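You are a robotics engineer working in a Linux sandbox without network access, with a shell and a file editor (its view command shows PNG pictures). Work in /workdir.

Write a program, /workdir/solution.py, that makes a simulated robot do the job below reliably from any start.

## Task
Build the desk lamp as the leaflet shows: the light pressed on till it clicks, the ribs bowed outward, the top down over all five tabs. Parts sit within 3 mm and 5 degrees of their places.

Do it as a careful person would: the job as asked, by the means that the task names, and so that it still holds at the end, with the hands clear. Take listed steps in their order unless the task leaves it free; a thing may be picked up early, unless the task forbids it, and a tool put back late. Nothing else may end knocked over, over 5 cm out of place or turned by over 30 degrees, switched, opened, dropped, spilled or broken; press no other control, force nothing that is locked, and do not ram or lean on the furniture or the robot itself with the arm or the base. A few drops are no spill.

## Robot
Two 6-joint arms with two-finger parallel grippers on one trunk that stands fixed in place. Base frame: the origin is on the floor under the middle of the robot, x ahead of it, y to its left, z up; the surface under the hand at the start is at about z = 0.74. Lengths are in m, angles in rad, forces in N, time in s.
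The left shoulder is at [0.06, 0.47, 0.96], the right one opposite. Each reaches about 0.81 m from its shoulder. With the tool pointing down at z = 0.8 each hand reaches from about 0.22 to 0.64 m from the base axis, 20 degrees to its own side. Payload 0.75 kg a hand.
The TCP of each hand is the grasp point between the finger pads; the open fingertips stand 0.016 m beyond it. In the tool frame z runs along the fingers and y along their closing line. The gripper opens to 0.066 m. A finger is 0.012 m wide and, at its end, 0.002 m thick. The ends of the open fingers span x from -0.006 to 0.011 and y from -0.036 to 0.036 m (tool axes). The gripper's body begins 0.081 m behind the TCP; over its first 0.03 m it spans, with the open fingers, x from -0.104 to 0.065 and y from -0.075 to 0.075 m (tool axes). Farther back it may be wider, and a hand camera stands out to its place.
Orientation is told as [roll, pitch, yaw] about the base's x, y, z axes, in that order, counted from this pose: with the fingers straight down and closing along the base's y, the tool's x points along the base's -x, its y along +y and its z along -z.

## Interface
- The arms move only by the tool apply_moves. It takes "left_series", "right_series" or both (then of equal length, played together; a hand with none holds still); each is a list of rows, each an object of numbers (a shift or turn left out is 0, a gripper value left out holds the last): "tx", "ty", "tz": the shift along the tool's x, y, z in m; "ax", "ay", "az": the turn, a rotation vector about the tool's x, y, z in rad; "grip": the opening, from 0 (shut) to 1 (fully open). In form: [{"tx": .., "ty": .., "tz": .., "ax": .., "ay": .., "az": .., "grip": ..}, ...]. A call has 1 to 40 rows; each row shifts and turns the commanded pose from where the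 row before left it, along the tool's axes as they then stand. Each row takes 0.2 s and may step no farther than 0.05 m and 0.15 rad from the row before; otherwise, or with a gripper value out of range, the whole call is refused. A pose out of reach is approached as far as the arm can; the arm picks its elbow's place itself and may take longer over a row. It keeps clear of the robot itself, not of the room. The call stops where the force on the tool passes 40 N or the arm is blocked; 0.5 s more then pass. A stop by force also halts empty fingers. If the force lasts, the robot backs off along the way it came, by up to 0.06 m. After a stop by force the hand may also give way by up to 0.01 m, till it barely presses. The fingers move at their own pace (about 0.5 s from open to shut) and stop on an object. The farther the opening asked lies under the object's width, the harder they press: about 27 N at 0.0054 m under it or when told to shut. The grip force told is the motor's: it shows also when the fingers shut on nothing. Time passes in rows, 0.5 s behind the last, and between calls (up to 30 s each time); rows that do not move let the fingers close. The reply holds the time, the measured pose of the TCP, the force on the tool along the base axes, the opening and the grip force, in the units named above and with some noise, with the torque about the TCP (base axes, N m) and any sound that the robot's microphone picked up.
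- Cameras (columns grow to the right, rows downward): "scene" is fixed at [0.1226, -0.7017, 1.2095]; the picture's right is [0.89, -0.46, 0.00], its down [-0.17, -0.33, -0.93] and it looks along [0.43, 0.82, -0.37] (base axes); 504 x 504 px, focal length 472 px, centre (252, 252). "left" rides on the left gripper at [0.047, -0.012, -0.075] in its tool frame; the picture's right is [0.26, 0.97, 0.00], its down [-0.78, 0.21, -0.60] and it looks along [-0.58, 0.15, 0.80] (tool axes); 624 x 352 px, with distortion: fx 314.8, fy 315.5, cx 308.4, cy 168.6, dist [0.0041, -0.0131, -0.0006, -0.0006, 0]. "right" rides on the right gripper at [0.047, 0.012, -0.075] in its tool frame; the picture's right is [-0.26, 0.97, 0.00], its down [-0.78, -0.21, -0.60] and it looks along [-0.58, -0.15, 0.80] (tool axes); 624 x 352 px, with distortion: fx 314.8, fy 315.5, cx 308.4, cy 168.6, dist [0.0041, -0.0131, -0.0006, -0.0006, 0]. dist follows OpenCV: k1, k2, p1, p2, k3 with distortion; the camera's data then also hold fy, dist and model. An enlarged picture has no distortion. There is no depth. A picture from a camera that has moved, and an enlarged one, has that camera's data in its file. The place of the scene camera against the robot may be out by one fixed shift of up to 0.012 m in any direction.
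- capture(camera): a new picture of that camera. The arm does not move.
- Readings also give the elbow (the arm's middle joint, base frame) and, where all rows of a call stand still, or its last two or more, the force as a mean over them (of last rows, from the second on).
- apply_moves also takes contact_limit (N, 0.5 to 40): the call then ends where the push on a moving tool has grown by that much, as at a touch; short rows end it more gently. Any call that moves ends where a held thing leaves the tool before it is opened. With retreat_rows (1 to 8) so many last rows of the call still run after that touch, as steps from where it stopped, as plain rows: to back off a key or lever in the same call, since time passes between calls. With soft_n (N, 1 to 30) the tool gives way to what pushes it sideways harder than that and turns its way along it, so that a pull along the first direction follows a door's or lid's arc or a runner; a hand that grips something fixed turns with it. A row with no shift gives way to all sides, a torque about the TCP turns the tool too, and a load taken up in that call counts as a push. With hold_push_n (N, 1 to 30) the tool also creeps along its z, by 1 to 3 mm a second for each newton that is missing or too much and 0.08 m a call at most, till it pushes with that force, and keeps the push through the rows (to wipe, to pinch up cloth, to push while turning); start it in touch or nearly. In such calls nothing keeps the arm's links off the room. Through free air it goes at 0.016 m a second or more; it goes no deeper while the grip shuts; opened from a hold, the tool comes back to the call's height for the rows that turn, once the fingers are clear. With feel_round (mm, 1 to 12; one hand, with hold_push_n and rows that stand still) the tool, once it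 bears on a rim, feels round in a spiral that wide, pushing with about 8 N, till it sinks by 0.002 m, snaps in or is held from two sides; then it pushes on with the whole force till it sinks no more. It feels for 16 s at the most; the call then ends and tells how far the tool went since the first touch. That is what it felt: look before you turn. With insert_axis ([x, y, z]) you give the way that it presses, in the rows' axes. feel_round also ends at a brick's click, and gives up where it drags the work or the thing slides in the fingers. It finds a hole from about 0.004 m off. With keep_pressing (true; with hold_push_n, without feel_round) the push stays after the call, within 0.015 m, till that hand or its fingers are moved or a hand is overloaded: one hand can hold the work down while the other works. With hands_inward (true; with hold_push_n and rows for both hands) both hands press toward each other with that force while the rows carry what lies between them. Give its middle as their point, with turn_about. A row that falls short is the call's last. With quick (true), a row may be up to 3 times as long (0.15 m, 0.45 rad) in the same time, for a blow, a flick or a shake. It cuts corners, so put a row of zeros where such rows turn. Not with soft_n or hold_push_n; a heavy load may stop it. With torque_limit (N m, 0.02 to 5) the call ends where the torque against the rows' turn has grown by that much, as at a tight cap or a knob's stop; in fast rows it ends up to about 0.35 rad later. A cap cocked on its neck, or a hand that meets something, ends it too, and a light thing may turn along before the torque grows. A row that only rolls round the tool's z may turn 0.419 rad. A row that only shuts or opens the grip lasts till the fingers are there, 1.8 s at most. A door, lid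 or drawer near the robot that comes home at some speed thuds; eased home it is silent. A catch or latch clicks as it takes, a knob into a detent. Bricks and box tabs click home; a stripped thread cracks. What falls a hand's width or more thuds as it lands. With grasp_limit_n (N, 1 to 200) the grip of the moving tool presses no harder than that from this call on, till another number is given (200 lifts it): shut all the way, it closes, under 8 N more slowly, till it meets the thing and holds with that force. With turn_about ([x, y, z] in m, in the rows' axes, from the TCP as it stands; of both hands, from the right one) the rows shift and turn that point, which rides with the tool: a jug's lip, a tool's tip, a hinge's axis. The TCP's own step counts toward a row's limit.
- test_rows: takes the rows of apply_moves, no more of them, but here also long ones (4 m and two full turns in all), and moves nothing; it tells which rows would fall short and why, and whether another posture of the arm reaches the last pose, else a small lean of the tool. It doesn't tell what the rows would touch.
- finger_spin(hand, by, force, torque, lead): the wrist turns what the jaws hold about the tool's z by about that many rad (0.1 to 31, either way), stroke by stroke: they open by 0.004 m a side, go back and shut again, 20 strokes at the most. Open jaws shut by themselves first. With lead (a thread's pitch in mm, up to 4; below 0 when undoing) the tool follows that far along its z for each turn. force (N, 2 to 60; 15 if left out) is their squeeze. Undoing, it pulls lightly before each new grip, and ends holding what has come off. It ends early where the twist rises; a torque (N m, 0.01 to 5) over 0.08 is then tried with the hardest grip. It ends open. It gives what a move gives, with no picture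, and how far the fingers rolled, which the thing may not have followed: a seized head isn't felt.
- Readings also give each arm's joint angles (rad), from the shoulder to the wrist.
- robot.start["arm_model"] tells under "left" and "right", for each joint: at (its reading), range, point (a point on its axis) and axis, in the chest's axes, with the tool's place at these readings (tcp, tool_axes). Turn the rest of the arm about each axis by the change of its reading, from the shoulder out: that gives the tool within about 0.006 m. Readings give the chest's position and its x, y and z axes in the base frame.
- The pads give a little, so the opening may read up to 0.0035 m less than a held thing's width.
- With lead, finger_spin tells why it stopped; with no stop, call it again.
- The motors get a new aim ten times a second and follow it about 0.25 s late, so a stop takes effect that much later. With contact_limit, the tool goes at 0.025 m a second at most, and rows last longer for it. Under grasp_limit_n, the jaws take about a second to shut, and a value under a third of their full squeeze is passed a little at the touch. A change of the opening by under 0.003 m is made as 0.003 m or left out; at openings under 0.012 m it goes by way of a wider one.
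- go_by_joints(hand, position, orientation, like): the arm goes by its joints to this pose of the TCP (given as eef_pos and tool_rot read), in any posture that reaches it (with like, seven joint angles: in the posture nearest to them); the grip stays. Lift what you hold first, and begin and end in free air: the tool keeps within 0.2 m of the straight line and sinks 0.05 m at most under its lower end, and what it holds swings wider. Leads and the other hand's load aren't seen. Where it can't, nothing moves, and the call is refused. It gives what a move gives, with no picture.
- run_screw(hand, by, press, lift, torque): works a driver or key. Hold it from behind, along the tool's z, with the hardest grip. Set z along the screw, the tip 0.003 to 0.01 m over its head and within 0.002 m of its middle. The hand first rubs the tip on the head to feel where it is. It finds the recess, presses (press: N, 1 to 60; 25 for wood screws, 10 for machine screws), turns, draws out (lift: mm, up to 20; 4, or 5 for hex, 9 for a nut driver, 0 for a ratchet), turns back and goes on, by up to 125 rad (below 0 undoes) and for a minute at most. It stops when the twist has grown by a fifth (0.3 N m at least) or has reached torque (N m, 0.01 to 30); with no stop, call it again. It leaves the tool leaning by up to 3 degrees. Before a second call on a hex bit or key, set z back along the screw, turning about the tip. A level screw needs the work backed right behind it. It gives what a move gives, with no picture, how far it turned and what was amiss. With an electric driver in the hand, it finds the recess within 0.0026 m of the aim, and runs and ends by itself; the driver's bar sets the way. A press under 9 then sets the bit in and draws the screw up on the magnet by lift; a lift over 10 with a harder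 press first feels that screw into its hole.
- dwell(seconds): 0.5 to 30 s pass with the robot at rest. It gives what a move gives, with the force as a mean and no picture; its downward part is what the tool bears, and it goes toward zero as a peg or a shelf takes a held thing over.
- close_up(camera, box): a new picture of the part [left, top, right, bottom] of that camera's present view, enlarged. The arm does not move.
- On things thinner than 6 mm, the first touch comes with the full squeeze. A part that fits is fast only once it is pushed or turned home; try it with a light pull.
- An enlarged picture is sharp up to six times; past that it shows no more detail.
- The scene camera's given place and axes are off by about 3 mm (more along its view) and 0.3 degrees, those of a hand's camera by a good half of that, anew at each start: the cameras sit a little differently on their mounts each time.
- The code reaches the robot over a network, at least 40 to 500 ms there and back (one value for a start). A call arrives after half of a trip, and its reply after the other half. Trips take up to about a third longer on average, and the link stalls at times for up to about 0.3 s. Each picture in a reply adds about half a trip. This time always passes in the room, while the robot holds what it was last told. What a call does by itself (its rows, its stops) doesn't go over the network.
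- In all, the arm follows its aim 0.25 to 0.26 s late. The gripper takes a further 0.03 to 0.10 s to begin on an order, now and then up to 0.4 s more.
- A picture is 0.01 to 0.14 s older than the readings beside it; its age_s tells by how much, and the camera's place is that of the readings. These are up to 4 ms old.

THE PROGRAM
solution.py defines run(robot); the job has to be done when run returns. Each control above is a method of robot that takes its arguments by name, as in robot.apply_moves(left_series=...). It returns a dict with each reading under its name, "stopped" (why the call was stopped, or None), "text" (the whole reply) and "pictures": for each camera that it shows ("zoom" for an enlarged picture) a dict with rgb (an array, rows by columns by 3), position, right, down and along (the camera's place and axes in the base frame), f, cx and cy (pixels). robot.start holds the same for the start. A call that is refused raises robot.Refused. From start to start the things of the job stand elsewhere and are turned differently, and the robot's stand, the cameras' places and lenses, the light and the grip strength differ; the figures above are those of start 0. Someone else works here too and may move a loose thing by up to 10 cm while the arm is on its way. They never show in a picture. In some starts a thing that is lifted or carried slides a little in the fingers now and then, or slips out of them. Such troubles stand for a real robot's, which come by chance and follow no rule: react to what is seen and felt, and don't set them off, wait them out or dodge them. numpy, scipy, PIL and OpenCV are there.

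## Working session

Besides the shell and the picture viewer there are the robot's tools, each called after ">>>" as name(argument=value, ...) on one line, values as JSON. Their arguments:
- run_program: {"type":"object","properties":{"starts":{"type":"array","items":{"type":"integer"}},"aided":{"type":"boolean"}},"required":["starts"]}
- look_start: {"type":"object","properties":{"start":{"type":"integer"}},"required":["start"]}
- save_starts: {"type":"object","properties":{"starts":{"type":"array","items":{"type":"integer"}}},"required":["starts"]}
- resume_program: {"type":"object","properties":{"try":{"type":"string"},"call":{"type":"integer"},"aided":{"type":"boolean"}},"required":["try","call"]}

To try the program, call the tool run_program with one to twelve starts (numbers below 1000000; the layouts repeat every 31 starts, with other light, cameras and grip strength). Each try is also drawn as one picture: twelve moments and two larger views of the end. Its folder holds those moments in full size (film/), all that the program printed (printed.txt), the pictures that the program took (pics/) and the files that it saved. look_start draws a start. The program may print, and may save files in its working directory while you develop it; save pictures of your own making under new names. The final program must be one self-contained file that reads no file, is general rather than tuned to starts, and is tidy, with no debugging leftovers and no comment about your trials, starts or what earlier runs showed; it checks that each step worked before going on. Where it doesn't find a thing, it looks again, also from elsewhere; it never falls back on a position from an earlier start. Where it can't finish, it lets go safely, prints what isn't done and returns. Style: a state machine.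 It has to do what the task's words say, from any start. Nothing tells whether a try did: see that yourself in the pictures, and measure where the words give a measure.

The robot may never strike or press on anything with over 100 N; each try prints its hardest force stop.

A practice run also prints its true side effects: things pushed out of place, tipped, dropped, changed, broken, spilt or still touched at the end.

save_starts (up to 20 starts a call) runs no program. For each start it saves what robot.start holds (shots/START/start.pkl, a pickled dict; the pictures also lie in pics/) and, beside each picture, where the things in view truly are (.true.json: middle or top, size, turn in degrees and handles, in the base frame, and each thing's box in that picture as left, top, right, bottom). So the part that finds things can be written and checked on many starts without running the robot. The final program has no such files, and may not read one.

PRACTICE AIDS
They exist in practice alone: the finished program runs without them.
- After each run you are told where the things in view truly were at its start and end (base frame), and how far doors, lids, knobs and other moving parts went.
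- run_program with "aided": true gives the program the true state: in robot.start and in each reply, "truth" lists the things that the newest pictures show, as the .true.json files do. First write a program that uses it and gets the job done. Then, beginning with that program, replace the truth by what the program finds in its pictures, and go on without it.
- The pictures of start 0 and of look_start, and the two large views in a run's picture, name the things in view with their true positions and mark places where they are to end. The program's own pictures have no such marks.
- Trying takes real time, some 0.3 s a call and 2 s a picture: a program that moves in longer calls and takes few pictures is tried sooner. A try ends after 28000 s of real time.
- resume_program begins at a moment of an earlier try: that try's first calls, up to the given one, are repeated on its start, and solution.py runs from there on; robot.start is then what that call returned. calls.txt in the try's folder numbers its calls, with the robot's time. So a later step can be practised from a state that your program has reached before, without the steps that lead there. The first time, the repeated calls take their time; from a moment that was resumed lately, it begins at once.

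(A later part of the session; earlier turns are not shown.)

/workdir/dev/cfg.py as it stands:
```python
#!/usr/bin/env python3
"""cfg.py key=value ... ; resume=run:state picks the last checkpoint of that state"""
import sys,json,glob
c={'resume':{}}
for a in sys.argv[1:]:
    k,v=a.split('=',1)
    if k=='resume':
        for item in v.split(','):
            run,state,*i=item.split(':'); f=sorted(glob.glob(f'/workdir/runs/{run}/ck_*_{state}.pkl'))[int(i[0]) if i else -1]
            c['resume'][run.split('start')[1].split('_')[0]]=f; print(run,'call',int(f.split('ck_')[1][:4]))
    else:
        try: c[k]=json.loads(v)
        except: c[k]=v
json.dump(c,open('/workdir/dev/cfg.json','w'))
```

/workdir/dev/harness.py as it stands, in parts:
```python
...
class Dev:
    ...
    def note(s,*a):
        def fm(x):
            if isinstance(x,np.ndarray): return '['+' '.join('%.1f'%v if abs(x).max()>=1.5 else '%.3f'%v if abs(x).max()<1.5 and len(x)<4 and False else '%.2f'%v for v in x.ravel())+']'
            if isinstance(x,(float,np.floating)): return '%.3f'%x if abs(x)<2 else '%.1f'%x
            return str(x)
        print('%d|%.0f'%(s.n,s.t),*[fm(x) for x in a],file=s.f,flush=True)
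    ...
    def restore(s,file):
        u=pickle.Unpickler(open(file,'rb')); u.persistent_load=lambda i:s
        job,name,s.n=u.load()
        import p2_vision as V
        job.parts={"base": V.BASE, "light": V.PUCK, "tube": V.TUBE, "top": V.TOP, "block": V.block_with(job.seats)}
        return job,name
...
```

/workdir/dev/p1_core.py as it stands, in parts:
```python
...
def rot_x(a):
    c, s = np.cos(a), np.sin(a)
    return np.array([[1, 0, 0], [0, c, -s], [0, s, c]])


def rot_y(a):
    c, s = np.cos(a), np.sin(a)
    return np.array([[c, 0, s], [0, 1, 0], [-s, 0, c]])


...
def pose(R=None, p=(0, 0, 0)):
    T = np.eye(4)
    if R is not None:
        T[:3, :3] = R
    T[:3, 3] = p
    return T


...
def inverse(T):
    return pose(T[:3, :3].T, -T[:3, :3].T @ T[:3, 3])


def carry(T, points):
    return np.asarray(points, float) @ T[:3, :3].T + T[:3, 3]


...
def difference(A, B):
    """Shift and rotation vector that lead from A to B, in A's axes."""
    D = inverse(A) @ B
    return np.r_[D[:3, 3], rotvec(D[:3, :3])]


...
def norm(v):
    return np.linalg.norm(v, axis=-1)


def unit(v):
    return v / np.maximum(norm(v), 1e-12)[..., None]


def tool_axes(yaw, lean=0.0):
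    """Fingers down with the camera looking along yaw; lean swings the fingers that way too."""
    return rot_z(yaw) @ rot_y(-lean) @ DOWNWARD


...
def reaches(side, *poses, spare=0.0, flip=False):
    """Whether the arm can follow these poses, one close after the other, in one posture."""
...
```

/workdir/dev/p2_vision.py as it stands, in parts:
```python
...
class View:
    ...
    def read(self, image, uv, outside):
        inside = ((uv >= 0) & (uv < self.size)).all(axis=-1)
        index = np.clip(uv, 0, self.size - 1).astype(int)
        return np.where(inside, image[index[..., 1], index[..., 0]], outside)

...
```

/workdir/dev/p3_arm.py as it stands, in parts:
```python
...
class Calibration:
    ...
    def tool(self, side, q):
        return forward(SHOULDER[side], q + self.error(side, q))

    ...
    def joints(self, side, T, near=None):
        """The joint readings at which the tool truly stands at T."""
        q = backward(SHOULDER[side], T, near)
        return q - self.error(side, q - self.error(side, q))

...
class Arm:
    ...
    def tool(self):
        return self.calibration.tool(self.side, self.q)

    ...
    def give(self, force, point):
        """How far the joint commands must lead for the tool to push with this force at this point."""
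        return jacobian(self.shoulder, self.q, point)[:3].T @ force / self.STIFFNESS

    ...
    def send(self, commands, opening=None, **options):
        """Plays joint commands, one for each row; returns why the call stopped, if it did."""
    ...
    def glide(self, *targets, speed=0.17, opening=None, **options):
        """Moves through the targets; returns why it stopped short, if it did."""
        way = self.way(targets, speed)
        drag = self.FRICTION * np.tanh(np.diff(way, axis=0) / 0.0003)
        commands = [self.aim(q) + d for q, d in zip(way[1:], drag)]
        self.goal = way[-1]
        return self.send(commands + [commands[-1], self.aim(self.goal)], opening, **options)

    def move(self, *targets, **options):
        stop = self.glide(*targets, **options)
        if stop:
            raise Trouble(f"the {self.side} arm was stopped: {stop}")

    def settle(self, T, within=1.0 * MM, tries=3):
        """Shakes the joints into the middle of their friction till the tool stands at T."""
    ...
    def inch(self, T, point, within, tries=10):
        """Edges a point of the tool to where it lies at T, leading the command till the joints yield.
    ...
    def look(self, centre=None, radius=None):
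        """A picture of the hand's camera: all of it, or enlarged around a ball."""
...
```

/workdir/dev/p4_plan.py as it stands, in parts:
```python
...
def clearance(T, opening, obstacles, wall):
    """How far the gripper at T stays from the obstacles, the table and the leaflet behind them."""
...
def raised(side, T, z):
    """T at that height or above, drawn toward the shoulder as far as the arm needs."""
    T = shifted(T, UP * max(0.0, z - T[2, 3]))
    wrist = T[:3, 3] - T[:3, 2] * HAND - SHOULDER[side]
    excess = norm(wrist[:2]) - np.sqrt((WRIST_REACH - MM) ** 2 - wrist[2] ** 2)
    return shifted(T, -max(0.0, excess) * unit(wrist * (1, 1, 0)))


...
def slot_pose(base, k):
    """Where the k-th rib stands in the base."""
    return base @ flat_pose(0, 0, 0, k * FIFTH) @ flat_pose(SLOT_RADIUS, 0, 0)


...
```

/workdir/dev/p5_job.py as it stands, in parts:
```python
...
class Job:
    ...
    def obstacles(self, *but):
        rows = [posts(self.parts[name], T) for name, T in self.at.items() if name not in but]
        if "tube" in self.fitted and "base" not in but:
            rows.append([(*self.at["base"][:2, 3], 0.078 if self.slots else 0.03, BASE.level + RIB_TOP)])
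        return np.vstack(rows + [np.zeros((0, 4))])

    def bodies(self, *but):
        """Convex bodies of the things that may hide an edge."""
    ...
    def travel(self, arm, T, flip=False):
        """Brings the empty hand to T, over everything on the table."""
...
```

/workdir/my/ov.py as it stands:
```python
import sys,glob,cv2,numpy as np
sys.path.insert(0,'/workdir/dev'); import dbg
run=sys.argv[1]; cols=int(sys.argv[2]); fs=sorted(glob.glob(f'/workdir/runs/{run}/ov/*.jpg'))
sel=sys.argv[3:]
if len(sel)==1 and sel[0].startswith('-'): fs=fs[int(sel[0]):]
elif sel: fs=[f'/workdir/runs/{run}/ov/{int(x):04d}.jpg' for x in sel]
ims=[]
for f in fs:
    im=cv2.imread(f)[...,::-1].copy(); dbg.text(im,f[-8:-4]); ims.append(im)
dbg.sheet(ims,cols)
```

View /workdir/my/m1.png

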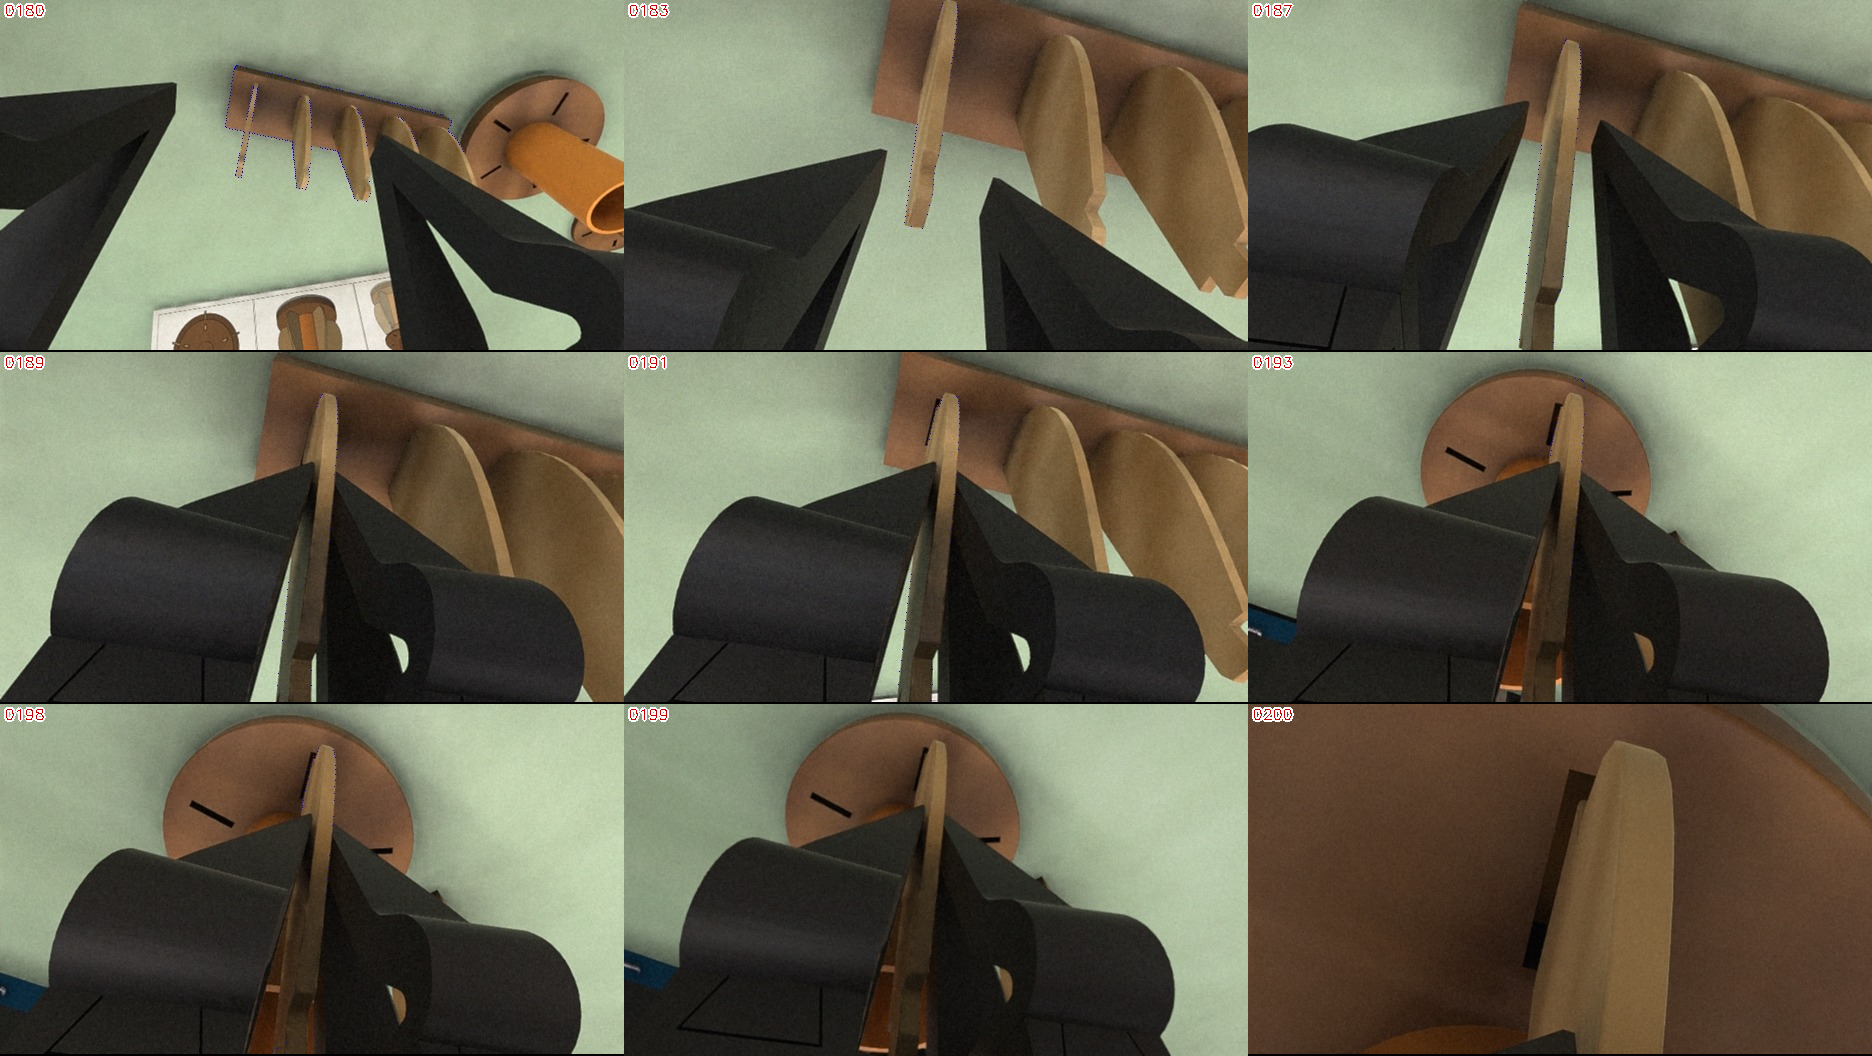

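```bash
cd /workdir/dev && tail -3 ../runs/028_start12/calls.txt | cut -c1-200; cat > x2.py <<'EOF'
from p5_job import *
import pickle
def experiment(job):
    arm=job.left; rb=job.robot; held=job.held
    # base as seen from here
    def base_here():
        near=job.at['base']; view=arm.look(carry(near,(0.03,0,0)),0.06)
        T,share,count=fit(view,BASE.edges,near,np.array([5*MM,5*MM,2*MM,0.01,0.01,0.03]),3*MM,job.bodies('block')+[carry(arm.tool@held,RIB_CORNERS)])
        rb.note('base here',share,count,difference(near,T)*1000); return T
    B=base_here(); slot=slot_pose(B,0)
    spread = np.array([2 * MM, 2 * MM, 1.5 * MM, 0.02, 0.01, 0.02])
    tab=pose(None,(0,0,-RIB_TAB))
    def st(tag): 
        d=difference(slot,arm.tool@held@tab); rb.note(tag,d[:3]/MM,d[3:]/DEG,slot[:3,:3].T@arm.force,arm.width/MM)
    def at(x,y,z,roll=0,pitch=0): return slot@pose(rot_x(roll)@rot_y(pitch),np.array([x,y,z])*MM)@inverse(held@tab)
    point=carry(held,tab[:3,3])
    for dy in (0,0,0.7,-0.7,1.4,-1.4):
        arm.move(at(0,dy,2.5),speed=0.04); arm.settle(at(0,dy,2.5),1*MM,1)
        s=arm.inch(at(0,dy,2.5),point,0.4*MM,5); st('hover')
        arm.glide(at(0,dy,-4),speed=0.02); st('down')
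        arm.look(slot[:3,3],0.03)
        arm.glide(at(0,dy,5),speed=0.03); st('up')
EOF
./cfg.py resume=028_start12:insert_rib x=x2
```

```text
198 340.0 s close_up
199 340.3 s capture
200 340.6 s close_up
028_start12 call 200
```

>>> resume_program(try="028_start12", call=200, aided=true)

```text
start 12: the program ran to its end; ended at 422 s after 61 calls; force stops 0; side effects: lamp rib4 is still touched; picture: runs/029_start12/film.png
truly, at the start (base frame, m): lamp base middle [0.325, 0.133, 0.756], turned -176.0 degrees; shade tube middle [0.561, 0.191, 0.795], turned -163.0 degrees; plywood rib middle [0.501, 0.036, 0.816], turned 164.0 degrees; plywood rib middle [0.488, -0.009, 0.816], turned 164.0 degrees; plywood rib middle [0.475, -0.053, 0.816], turned 164.0 degrees; plywood rib middle [0.462, -0.097, 0.816], turned 164.0 degrees; plywood rib middle [0.449, -0.141, 0.816], turned 164.0 degrees; lamp top middle [0.673, 0.46, 0.753], turned -41.0 degrees; puck light middle [0.398, 0.263, 0.753], turned -61.0 degrees; slotted block middle [0.482, -0.055, 0.75], turned -106.0 degrees
truly, at the end (base frame, m): lamp base middle [0.429, 0.29, 0.756], turned -177.0 degrees; shade tube middle [0.429, 0.29, 0.82], turned -161.0 degrees; plywood rib middle [0.411, 0.17, 0.816], turned 162.0 degrees; plywood rib middle [0.397, 0.126, 0.816], turned 162.0 degrees; plywood rib middle [0.383, 0.083, 0.816], turned 162.0 degrees; plywood rib middle [0.369, 0.039, 0.816], turned 162.0 degrees; plywood rib middle [0.48, 0.306, 0.842], turned 21.0 degrees; lamp top middle [0.56, 0.464, 0.753], turned -42.0 degrees; slotted block middle [0.39, 0.081, 0.75], turned -108.0 degrees; leaflet middle [0.751, 0.02, 0.873], turned -82.0 degrees
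```

```bash
cd /workdir && grep -v 'inch\|settle' runs/029_start12/notes.txt | cut -c1-200; python3 my/ov.py 029_start12 3
```

```text
200|341 resumed (np.float64(0.002992675307085161), '/workdir/runs/028_start12/ck_0200_insert_rib.pkl') /workdir/runs/029_start12
201|341 base here 0.929 65 [0.2 -0.7 0.4 -2.4 -4.4 0.9]
208|350 hover [1.6 -1.5 2.7] [-0.32 -0.39 -0.02] [1.4 -1.8 -0.8] 2.9
209|352 down [1.16 -1.18 -0.48] [-0.30 -0.36 -0.01] [-2.0 1.0 0.9] 2.9
211|355 up [1.7 -1.6 6.4] [-0.22 -0.22 0.04] [-0.49 -0.13 -0.90] 2.9
218|364 hover [0.0 -0.1 1.7] [-0.00 -0.02 -0.13] [2.0 -2.1 -1.1] 2.9
219|366 down [-0.39 -0.37 -0.29] [-0.12 -0.01 -0.10] [-1.44 1.00 -0.19] 2.9
221|368 up [3.1 -2.8 6.4] [-0.26 -0.30 -0.15] [2.3 -1.5 -0.3] 2.9
228|377 hover [0.7 -0.0 2.6] [-0.24 -0.03 0.17] [2.2 -1.4 -0.5] 2.9
229|379 down [1.16 -0.02 -0.72] [-0.13 -0.17 0.22] [-1.1 1.0 2.7] 2.9
231|382 up [3.3 -2.0 6.4] [-0.34 -0.40 0.11] [1.45 -0.68 0.29] 2.9
238|391 hover [-0.40 -0.42 1.49] [-0.09 -0.03 0.04] [3.3 -2.4 -1.4] 2.9
239|393 down [-0.61 -0.88 -0.27] [-0.11 0.08 0.07] [-2.7 2.0 2.0] 2.9
241|395 up [2.1 -3.3 5.7] [-0.33 -0.17 0.11] [1.8 -2.3 -0.8] 2.9
248|404 hover [-1.5 2.6 1.3] [0.24 0.26 0.05] [0.61 0.19 -1.40] 2.9
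249|406 down [0.92 0.31 -1.24] [-0.22 -0.23 0.07] [-0.3 0.9 3.1] 2.9
251|408 up [0.7 0.8 6.9] [-0.13 -0.15 0.05] [1.4 -2.2 0.2] 2.9
258|418 hover [-0.8 -0.6 1.6] [0.07 0.15 0.07] [1.09 0.32 -1.30] 2.9
259|419 down [-0.03 -1.37 -0.71] [-0.25 -0.13 0.11] [-2.0 1.9 0.7] 2.9
261|422 up [0.1 -0.7 5.8] [0.02 -0.01 0.05] [-1.41 -0.30 -0.49] 2.9
```

```bash
cd /workdir/dev && cat > x2.py <<'EOF'
from p5_job import *
import pickle
def experiment(job):
    arm=job.left; rb=job.robot; held=job.held
    def base_here():
        near=job.at['base']; view=arm.look(carry(near,(0.03,0,0)),0.06)
        T,share,count=fit(view,BASE.edges,near,np.array([5*MM,5*MM,2*MM,0.01,0.01,0.03]),3*MM,job.bodies('block')+[carry(arm.tool@held,RIB_CORNERS)])
        rb.note('base here',share,count,difference(near,T)*1000); return T
    B=base_here(); slot=slot_pose(B,0); R=slot[:3,:3]
    tab=pose(None,(0,0,-RIB_TAB))
    def st(tag): 
        d=difference(slot,arm.tool@held@tab); rb.note(tag,d[:3]/MM,d[3:]/DEG,R.T@arm.force,arm.width/MM)
    def at(x,y,z,roll=0,pitch=0): return slot@pose(rot_x(roll)@rot_y(pitch),np.array([x,y,z])*MM)@inverse(held@tab)
    def push(T,F,rows=3):
        arm.goal=arm.calibration.joints('left',T,arm.goal)
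        for f in F: 
            arm.send([arm.aim(arm.goal)+arm.give(R@np.array(f,float),slot[:3,3])]*rows); st('push %s'%(f,))
    th=8*DEG
    for trial in range(3):
        arm.move(at(0,2.5,3,th),speed=0.04); arm.settle(at(0,2.5,3,th),1*MM,2); st('hover')
        arm.glide(at(0,2.5,-1,th),speed=0.02); st('down')
        push(at(0,2,0,th),[(0,0,-6),(0,-2,-6),(0,-4,-6),(2,-4,-6),(-2,-4,-6),(0,-5,-7)])
        arm.look(slot[:3,3],0.03)
        for a in (6,4,2,0): push(at(0,0,-1,a*DEG),[(0,-2*a/6,-7)])
        push(at(0,0,-8,0),[(0,0,-6)]); push(at(0,0,-15.5,0),[(0,0,-6)])
        arm.look()
        arm.goal=arm.q
        arm.glide(at(0,0,5),speed=0.03); st('up')
EOF
```

```text
(no output)
```

>>> resume_program(try="028_start12", call=200, aided=true)

```text
start 12: the program ran to its end; ended at 420 s after 58 calls; force stops 0; side effects: lamp rib4 is still touched; picture: runs/030_start12/film.png
truly, at the start (base frame, m): lamp base middle [0.325, 0.133, 0.756], turned -176.0 degrees; shade tube middle [0.561, 0.191, 0.795], turned -163.0 degrees; plywood rib middle [0.501, 0.036, 0.816], turned 164.0 degrees; plywood rib middle [0.488, -0.009, 0.816], turned 164.0 degrees; plywood rib middle [0.475, -0.053, 0.816], turned 164.0 degrees; plywood rib middle [0.462, -0.097, 0.816], turned 164.0 degrees; plywood rib middle [0.449, -0.141, 0.816], turned 164.0 degrees; lamp top middle [0.673, 0.46, 0.753], turned -41.0 degrees; puck light middle [0.398, 0.263, 0.753], turned -61.0 degrees; slotted block middle [0.482, -0.055, 0.75], turned -106.0 degrees
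truly, at the end (base frame, m): lamp base middle [0.429, 0.29, 0.756], turned -177.0 degrees; shade tube middle [0.425, 0.288, 0.822], turned -149.0 degrees; plywood rib middle [0.411, 0.17, 0.816], turned 162.0 degrees; plywood rib middle [0.397, 0.126, 0.816], turned 162.0 degrees; plywood rib middle [0.383, 0.083, 0.816], turned 162.0 degrees; plywood rib middle [0.369, 0.039, 0.816], turned 162.0 degrees; plywood rib middle [0.484, 0.31, 0.844], turned 21.0 degrees; lamp top middle [0.56, 0.464, 0.753], turned -42.0 degrees; slotted block middle [0.39, 0.081, 0.75], turned -108.0 degrees; leaflet middle [0.751, 0.02, 0.873], turned -82.0 degrees
```

```bash
cd /workdir && grep -v 'inch\|settle' runs/030_start12/notes.txt | cut -c1-200; python3 my/ov.py 030_start12 3
```

```text
200|341 resumed (np.float64(0.0030014912854523703), '/workdir/runs/028_start12/ck_0200_insert_rib.pkl') /workdir/runs/030_start12
201|341 base here 1.000 69 [0.2 -0.5 0.5 -2.3 -4.9 0.8]
204|347 hover [0.1 2.3 2.8] [7.8 0.1 0.1] [-1.7 1.7 -1.0] 2.9
205|349 down [-0.0 2.0 0.5] [7.8 0.1 0.1] [-1.8 0.9 0.0] 2.9
206|351 push (0, 0, -6) [1.6 0.2 -0.1] [7.5 -0.2 0.0] [-0.3 1.3 2.8] 2.9
207|352 push (0, -2, -6) [1.35 -0.48 -0.18] [7.4 -0.1 0.1] [0.6 1.1 3.6] 2.9
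208|353 push (0, -4, -6) [1.2 -2.4 -0.3] [7.2 -0.2 0.1] [-0.5 2.8 3.9] 2.9
209|354 push (2, -4, -6) [1.2 -2.6 -0.3] [7.1 -0.2 0.0] [-2.1 2.6 2.3] 2.9
210|356 push (-2, -4, -6) [-0.3 -4.1 -0.4] [6.9 0.0 0.5] [1.3 3.1 4.8] 2.9
211|357 push (0, -5, -7) [-0.5 -4.4 -0.4] [6.9 0.0 0.4] [-0.9 4.0 4.0] 2.9
213|359 push (0, -2.0, -7) [0.2 -7.2 -0.9] [5.5 -0.2 0.1] [0.5 -0.3 10.5] 3.1
214|360 push (0, -1.3333333333333333, -7) [0.3 -6.5 -0.9] [3.4 -0.2 0.2] [0.9 -0.5 9.5] 2.9
215|361 push (0, -0.6666666666666666, -7) [0.6 -6.0 -0.6] [1.5 -0.2 0.3] [1.2 -1.2 9.4] 2.9
216|363 push (0, 0.0, -7) [0.4 -5.2 -1.0] [-0.20 -0.11 0.19] [0.9 -1.9 9.3] 2.9
217|364 push (0, 0, -6) [2.0 -6.6 -1.1] [-0.54 -0.45 0.21] [-0.5 -0.1 14.2] 2.9
218|365 push (0, 0, -6) [10.0 -7.1 -2.7] [-1.2 -1.7 0.4] [0.7 0.9 17.9] 2.9
220|368 up [3.7 -0.4 6.9] [-0.47 -0.38 -0.07] [2.2 0.2 -0.5] 2.9
223|374 hover [4.0 3.0 3.3] [7.8 -0.5 0.2] [0.98 -0.49 -1.31] 2.9
224|376 down [3.9 3.6 -1.2] [7.8 -0.6 0.3] [0.64 0.82 -0.70] 2.9
225|377 push (0, 0, -6) [3.9 3.7 -2.5] [8.0 -0.4 0.3] [1.2 1.5 0.7] 2.9
226|378 push (0, -2, -6) [3.6 1.2 -3.0] [7.5 -0.3 0.4] [1.8 1.1 1.3] 2.9
227|380 push (0, -4, -6) [3.3 0.7 -2.8] [7.4 -0.2 0.5] [1.2 3.6 -0.1] 2.9
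228|381 push (2, -4, -6) [3.0 0.2 -2.2] [7.3 -0.1 0.5] [-0.8 4.1 0.4] 2.9
229|382 push (-2, -4, -6) [2.8 -1.0 -2.3] [7.2 -0.1 0.7] [3.0 2.2 2.3] 2.9
230|383 push (0, -5, -7) [3.0 -1.6 -2.3] [7.1 -0.2 0.6] [1.1 3.9 2.2] 2.9
232|385 push (0, -2.0, -7) [2.9 -1.8 -3.4] [6.1 -0.1 0.6] [3.2 0.4 7.0] 3.1
233|386 push (0, -1.3333333333333333, -7) [3.1 -1.0 -3.8] [4.0 -0.1 0.7] [3.0 0.0 8.1] 3.1
234|388 push (0, -0.6666666666666666, -7) [3.3 0.5 -3.6] [2.2 -0.3 0.5] [2.8 -0.4 7.1] 2.9
235|389 push (0, 0.0, -7) [3.4 0.8 -4.0] [0.51 -0.10 0.30] [2.7 -1.3 7.3] 2.9
236|390 push (0, 0, -6) [7.4 0.2 -5.6] [-0.11 -0.64 0.37] [3.0 -0.1 10.2] 2.9
237|392 push (0, 0, -6) [11.3 -0.2 -7.5] [-0.67 -1.26 0.67] [3.8 0.7 12.3] 2.9
239|394 up [7.1 0.5 7.1] [-0.48 -0.65 0.25] [3.3 -0.7 -0.7] 2.9
242|400 hover [7.1 3.8 3.1] [7.6 -0.8 0.2] [3.7 -1.3 -0.1] 2.9
243|402 down [6.2 4.4 -0.5] [7.6 -0.6 0.3] [1.12 1.49 -1.20] 2.9
244|403 push (0, 0, -6) [5.5 4.0 -1.6] [7.7 -0.5 0.3] [3.0 1.0 1.5] 2.9
245|405 push (0, -2, -6) [5.9 3.9 -2.7] [7.7 -0.5 0.5] [2.0 2.3 1.2] 2.9
246|406 push (0, -4, -6) [4.5 2.1 -2.8] [7.5 -0.3 0.6] [2.0 3.3 0.4] 2.9
247|407 push (2, -4, -6) [4.6 -0.1 -2.7] [7.2 -0.4 0.5] [0.9 2.2 0.9] 2.9
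248|408 push (-2, -4, -6) [4.2 -0.3 -3.0] [7.2 -0.4 0.8] [4.4 1.8 2.2] 2.9
249|410 push (0, -5, -7) [4.2 -0.9 -3.1] [7.1 -0.4 0.9] [3.2 2.0 2.9] 2.9
251|411 push (0, -2.0, -7) [4.3 -1.4 -3.8] [5.8 -0.6 0.4] [3.8 -0.2 7.3] 3.1
252|413 push (0, -1.3333333333333333, -7) [4.4 0.4 -5.0] [4.2 -0.3 0.3] [4.1 -1.0 6.7] 2.9
253|414 push (0, -0.6666666666666666, -7) [4.3 0.7 -5.1] [2.2 -0.1 0.3] [4.6 -1.2 5.8] 2.9
254|415 push (0, 0.0, -7) [4.1 1.2 -5.2] [0.41 -0.29 0.27] [4.8 -1.9 5.9] 2.9
255|416 push (0, 0, -6) [6.2 0.3 -6.0] [-0.12 -0.73 0.24] [3.3 -0.3 10.4] 2.9
256|418 push (0, 0, -6) [10.8 -0.2 -7.9] [-0.68 -1.41 0.54] [3.0 1.4 12.3] 2.9
258|420 up [6.7 1.6 5.3] [-0.28 -0.61 0.27] [2.4 -0.7 -0.1] 2.9
```

View /workdir/my/m1.png

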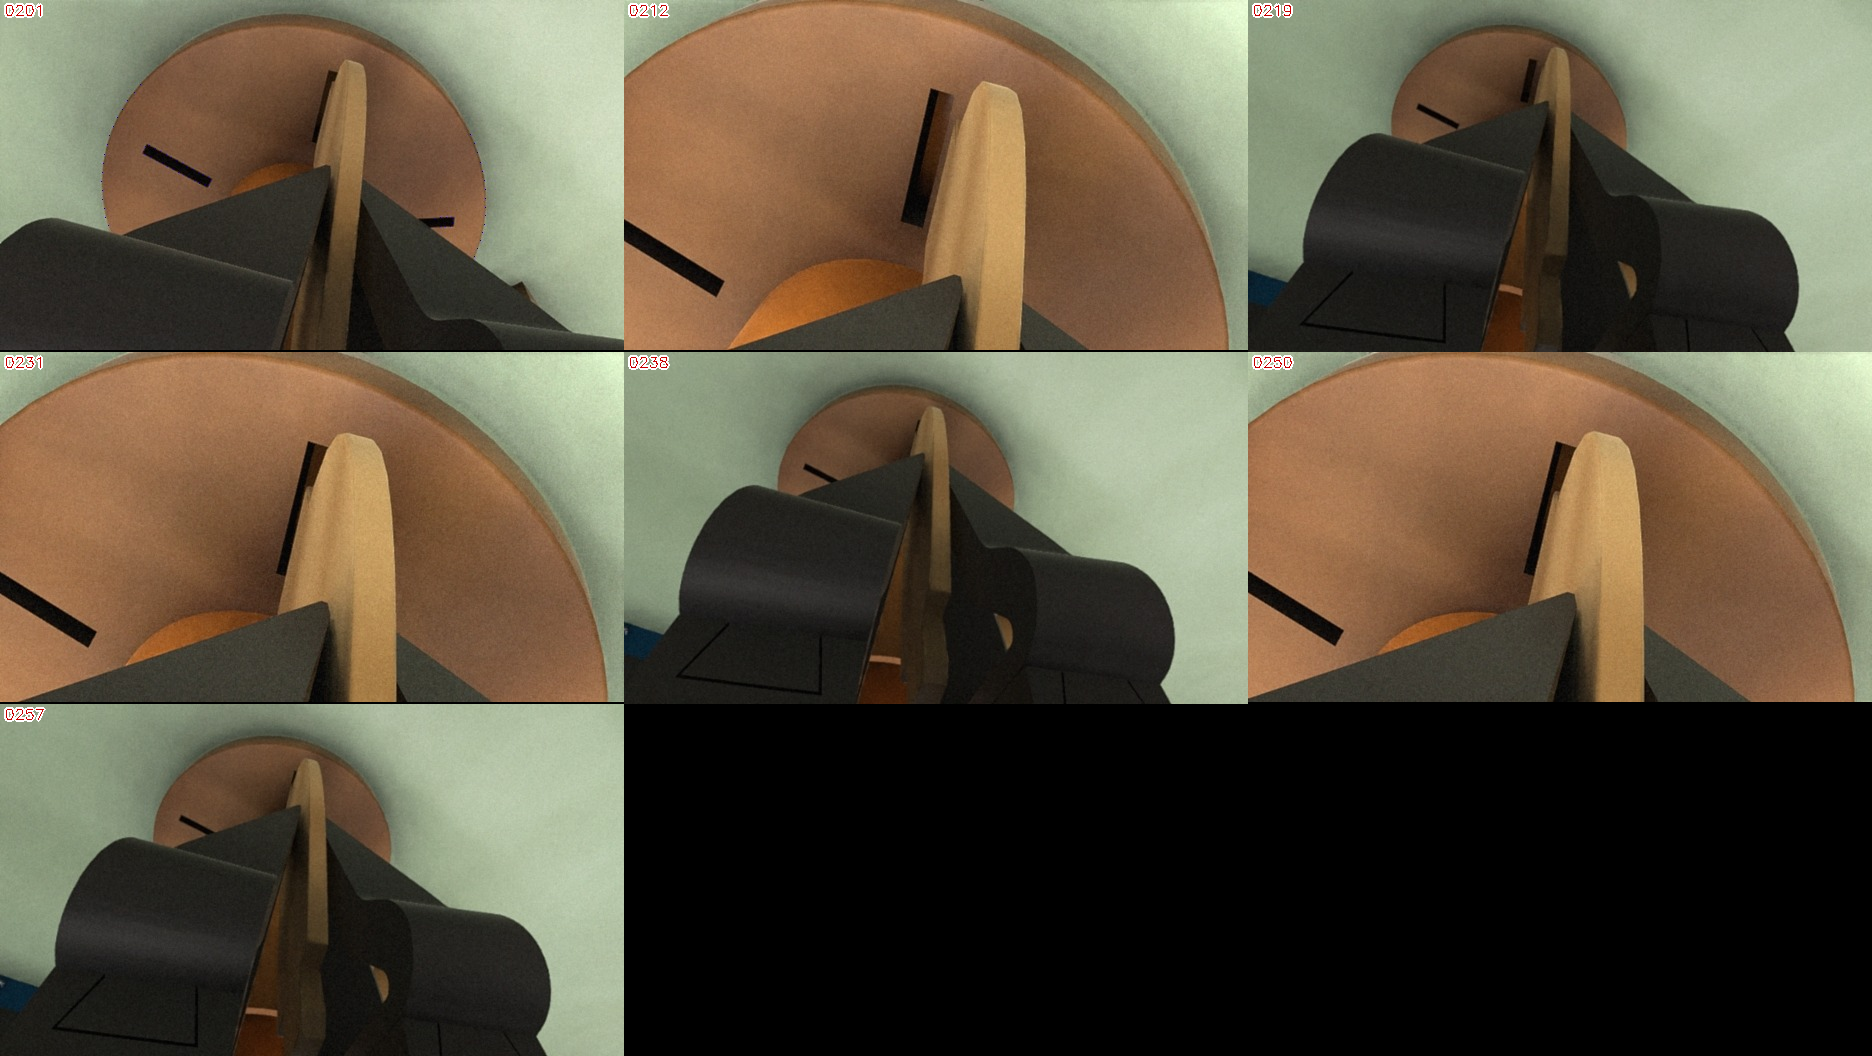

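```bash
cd /workdir/dev && cat > xlib.py <<'EOF'
from p5_job import *
TABP=pose(None,(0,0,-RIB_TAB))
class Rig:
    def __init__(s,job,k=0):
        s.job=job; s.arm=job.left; s.rb=job.robot; s.held=job.held; s.k=k; s.slot=slot_pose(job.at['base'],k); s.R=s.slot[:3,:3]
    def base_here(s):
        job,arm=s.job,s.arm
        near=job.at['base']; view=arm.look(carry(s.slot,(-0.018,0,0)),0.06)
        T,share,count=fit(view,BASE.edges,near,np.array([5*MM,5*MM,2*MM,0.01,0.01,0.03]),3*MM,job.bodies('block')+[carry(arm.tool@s.held,RIB_CORNERS)])
        s.rb.note('base here',share,count,difference(near,T)*1000); s.slot=slot_pose(T,s.k); s.R=s.slot[:3,:3]
    def now(s): return difference(s.slot,s.arm.tool@s.held@TABP)
    def st(s,tag):
        d=s.now(); s.rb.note(tag,d[:3]/MM,d[3:]/DEG,s.R.T@s.arm.force,s.arm.width/MM)
    def at(s,x,y,z,roll=0,pitch=0): return s.slot@pose(rot_x(roll*DEG)@rot_y(pitch*DEG),np.array([x,y,z])*MM)@inverse(s.held@TABP)
    def side(s,dist=0.3):
        job=s.job; P=s.slot[:3,3]+0.01*UP
        best=None
        for eye in [(x,y,z) for x in np.arange(0.4,0.6,0.02) for y in np.arange(-0.1,0.1,0.02) for z in (0.93,0.96,1.0)]:
            eye=np.array(eye); look=unit(P-eye); yaw=np.arctan2(look[1],look[0])
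            m=job.calibration.mounts['right']
            for lean in np.arange(0,1.2,0.05):
                R=tool_axes(yaw-0.15,lean); c=R@m[:3,:3]@unit(np.array([0,-0.3,1]))
                T=pose(R,eye-R@m[:3,3])
                if c@look>0.985 and reaches('right',T) and clearance(T,0.066,job.obstacles(),0.61)>0.02:
                    cost=norm(P-eye)+0.5*abs(look@s.R[:,0])+0.3*abs(look[2])
                    if best is None or cost<best[0]: best=cost,T
        s.rb.note('side',best[0],best[1][:3,3]/MM); job.travel(job.right,best[1])
    def peek(s,r=0.02,dz=0.005): return s.job.right.look(s.slot[:3,3]+dz*UP,r)
EOF
cat > x2.py <<'EOF'
from xlib import *
def experiment(job):
    g=Rig(job); arm=g.arm; rb=g.rb
    g.base_here(); g.side(); g.st('start'); g.peek(0.08,0.06); g.peek(0.03)
    arm.move(g.at(0,0,2.5),speed=0.04); arm.settle(g.at(0,0,2.5),1*MM,2); g.st('hover'); g.peek(); arm.look(g.slot[:3,3],0.02)
    arm.glide(g.at(0,0,-3),speed=0.02); g.st('down'); g.peek(); arm.look(g.slot[:3,3],0.02)
    arm.move(g.at(0,6,6),g.at(0,6,2.5),speed=0.04); arm.glide(g.at(0,6,-3),speed=0.02); g.st('down'); g.peek(); arm.look(g.slot[:3,3],0.02)
    arm.move(g.at(0,6,6),speed=0.04)
EOF
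```

```text
(no output)
```

>>> resume_program(try="028_start12", call=200, aided=true)

```text
start 12: the program ran to its end; ended at 341 s after 1 calls; force stops 0; side effects: lamp rib4 is still touched; picture: runs/031_start12/film.png
truly, at the start (base frame, m): lamp base middle [0.325, 0.133, 0.756], turned -176.0 degrees; shade tube middle [0.561, 0.191, 0.795], turned -163.0 degrees; plywood rib middle [0.501, 0.036, 0.816], turned 164.0 degrees; plywood rib middle [0.488, -0.009, 0.816], turned 164.0 degrees; plywood rib middle [0.475, -0.053, 0.816], turned 164.0 degrees; plywood rib middle [0.462, -0.097, 0.816], turned 164.0 degrees; plywood rib middle [0.449, -0.141, 0.816], turned 164.0 degrees; lamp top middle [0.673, 0.46, 0.753], turned -41.0 degrees; puck light middle [0.398, 0.263, 0.753], turned -61.0 degrees; slotted block middle [0.482, -0.055, 0.75], turned -106.0 degrees
truly, at the end (base frame, m): lamp base middle [0.429, 0.29, 0.756], turned -177.0 degrees; shade tube middle [0.429, 0.289, 0.82], turned -161.0 degrees; plywood rib middle [0.411, 0.17, 0.816], turned 162.0 degrees; plywood rib middle [0.397, 0.126, 0.816], turned 162.0 degrees; plywood rib middle [0.383, 0.083, 0.816], turned 162.0 degrees; plywood rib middle [0.369, 0.039, 0.816], turned 162.0 degrees; plywood rib middle [0.48, 0.307, 0.837], turned 21.0 degrees; lamp top middle [0.56, 0.464, 0.753], turned -42.0 degrees; slotted block middle [0.39, 0.081, 0.75], turned -108.0 degrees; leaflet middle [0.751, 0.02, 0.873], turned -82.0 degrees
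CRASH TypeError("'NoneType' object is not subscriptable")
```

```bash
cd /workdir && grep -v 'inch\|settle' runs/031_start12/notes.txt | cut -c1-200; python3 my/ov.py 031_start12 3
```

```text
200|341 resumed (np.float64(0.0030014912854523703), '/workdir/runs/028_start12/ck_0200_insert_rib.pkl') /workdir/runs/031_start12
201|341 base here 0.942 65 [0.2 -0.5 0.5 -2.2 -4.9 0.7]
Traceback (most recent call last):
  File "/workdir/dev/harness.py", line 61, in main
    import importlib; importlib.import_module(cfg['x']).experiment(job)
                      ~~~~~~~~~~~~~~~~~~~~~~~~~~~~~~~~~~~~~~~~~~~~^^^^^
  File "/workdir/dev/x2.py", line 4, in experiment
    g.base_here(); g.side(); g.st('start'); g.peek(0.08,0.06); g.peek(0.03)
                   ~~~~~~^^
  File "/workdir/dev/xlib.py", line 27, in side
    s.rb.note('side',best[0],best[1][:3,3]/MM); job.travel(job.right,best[1])
                     ~~~~^^^
TypeError: 'NoneType' object is not subscriptable
```

View /workdir/my/m1.png

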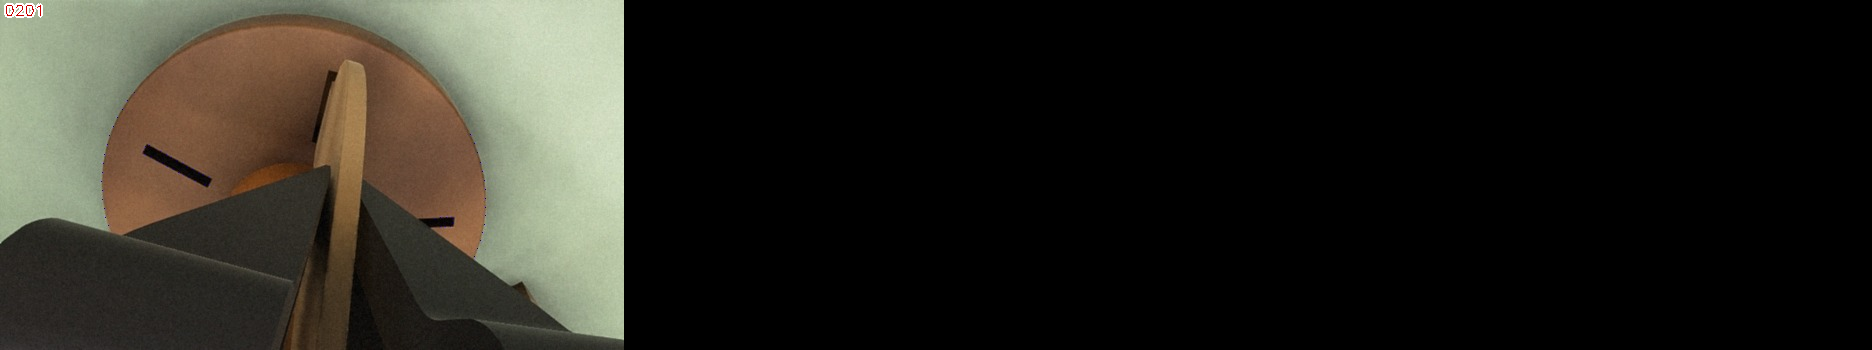

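```bash
cd /workdir/dev && python3 - <<'EOF'
s=open('xlib.py').read()
a=s.index("        best=None"); b=s.index("        s.rb.note('side'")
s=s[:a]+'''        best=None; m=job.calibration.mounts['right']; ob=job.obstacles()
        for x in np.arange(0.4,0.62,0.03):
          for y in np.arange(-0.1,0.16,0.03):
            for z in (0.8,0.84,0.88,0.92,0.96):
              for yaw in np.arange(0.9,2.0,0.15):
                for lean in np.arange(0.3,1.5,0.15):
                    T=pose(tool_axes(yaw,lean),(x,y,z)); C=T@m; c=carry(inverse(C),P); look=unit(P-C[:3,3])
                    if abs(c[0]/c[2])<0.3 and -0.45<c[1]/c[2]<-0.2:
                        cost=norm(c)+0.3*abs(look@s.R[:,0])+0.2*abs(look[2])
                        if (best is None or cost<best[0]) and reaches('right',T,raised('right',T,CRUISE)) and clearance(T,0.066,ob,0.61)>0.02: best=cost,T,C[:3,3]
'''+s[b:].replace("best[1][:3,3]/MM)","best[1][:3,3]/MM,best[2]/MM)")
open('xlib.py','w').write(s)
EOF
python3 - <<'EOF'
import sys; sys.path.insert(0,'/workdir/dev')
import harness,time
from xlib import *
X=type('X',(),{'note':lambda s,*a:print(a)})()
job=harness.Dev.restore(X,'/workdir/runs/028_start12/ck_0200_insert_rib.pkl')[0]
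job.travel=lambda a,T:print(T)
t=time.time(); Rig(job).side(); print(time.time()-t)
EOF
```

```text
('side', np.float64(0.44104001416602095), array([520.,  50., 800.]), array([501.73162951, -36.47224989, 783.70071664]))
[[-0.02563217 -0.99749499  0.06592984  0.52      ]
 [-0.36145004  0.0707372   0.92970432  0.05      ]
 [-0.93203909  0.         -0.36235775  0.8       ]
 [ 0.          0.          0.          1.        ]]
2.1054210662841797
```

```bash
cd /workdir/dev && sed -i 's/if abs(c\[0\]\/c\[2\])<0.3 and/if C[2,3]>0.86 and abs(c[0]\/c[2])<0.3 and/' xlib.py
```

```text
(no output)
```

>>> resume_program(try="028_start12", call=200, aided=true)

```text
start 12: the program ran to its end; ended at 363 s after 17 calls; force stops 0; side effects: lamp rib4 is still touched; picture: runs/032_start12/film.png
truly, at the start (base frame, m): lamp base middle [0.325, 0.133, 0.756], turned -176.0 degrees; shade tube middle [0.561, 0.191, 0.795], turned -163.0 degrees; plywood rib middle [0.501, 0.036, 0.816], turned 164.0 degrees; plywood rib middle [0.488, -0.009, 0.816], turned 164.0 degrees; plywood rib middle [0.475, -0.053, 0.816], turned 164.0 degrees; plywood rib middle [0.462, -0.097, 0.816], turned 164.0 degrees; plywood rib middle [0.449, -0.141, 0.816], turned 164.0 degrees; lamp top middle [0.673, 0.46, 0.753], turned -41.0 degrees; puck light middle [0.398, 0.263, 0.753], turned -61.0 degrees; slotted block middle [0.482, -0.055, 0.75], turned -106.0 degrees
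truly, at the end (base frame, m): lamp base middle [0.429, 0.29, 0.756], turned -177.0 degrees; shade tube middle [0.429, 0.289, 0.82], turned -161.0 degrees; plywood rib middle [0.411, 0.17, 0.816], turned 162.0 degrees; plywood rib middle [0.397, 0.126, 0.816], turned 162.0 degrees; plywood rib middle [0.383, 0.083, 0.816], turned 162.0 degrees; plywood rib middle [0.369, 0.039, 0.816], turned 162.0 degrees; plywood rib middle [0.48, 0.31, 0.843], turned 21.0 degrees; lamp top middle [0.56, 0.464, 0.753], turned -42.0 degrees; slotted block middle [0.39, 0.081, 0.75], turned -108.0 degrees; leaflet middle [0.751, 0.02, 0.873], turned -82.0 degrees
```

```bash
cd /workdir && grep -v 'inch\|settle' runs/032_start12/notes.txt | cut -c1-200; python3 my/ov.py 032_start12 3
```

```text
200|341 resumed (np.float64(0.0030014912854523703), '/workdir/runs/028_start12/ck_0200_insert_rib.pkl') /workdir/runs/032_start12
201|341 base here 0.942 65 [0.2 -0.4 0.5 -2.8 -4.7 1.0]
201|341 side 0.496 [520.0 50.0 880.0] [515.0 -39.7 877.0]
203|348 start [-0.98 -1.38 1.09] [-0.07 0.06 0.03] [1.7 -2.0 -0.4] 2.9
207|353 hover [-0.4 0.1 1.8] [-0.10 0.02 0.28] [-1.20 1.33 -0.29] 2.9
210|355 down [2.2 -0.9 -0.4] [-0.20 -0.39 -0.05] [-1.09 1.07 -0.59] 2.9
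214|360 down [1.0 4.9 -0.5] [-0.14 -0.32 -0.19] [-1.3 1.3 2.4] 2.9
```

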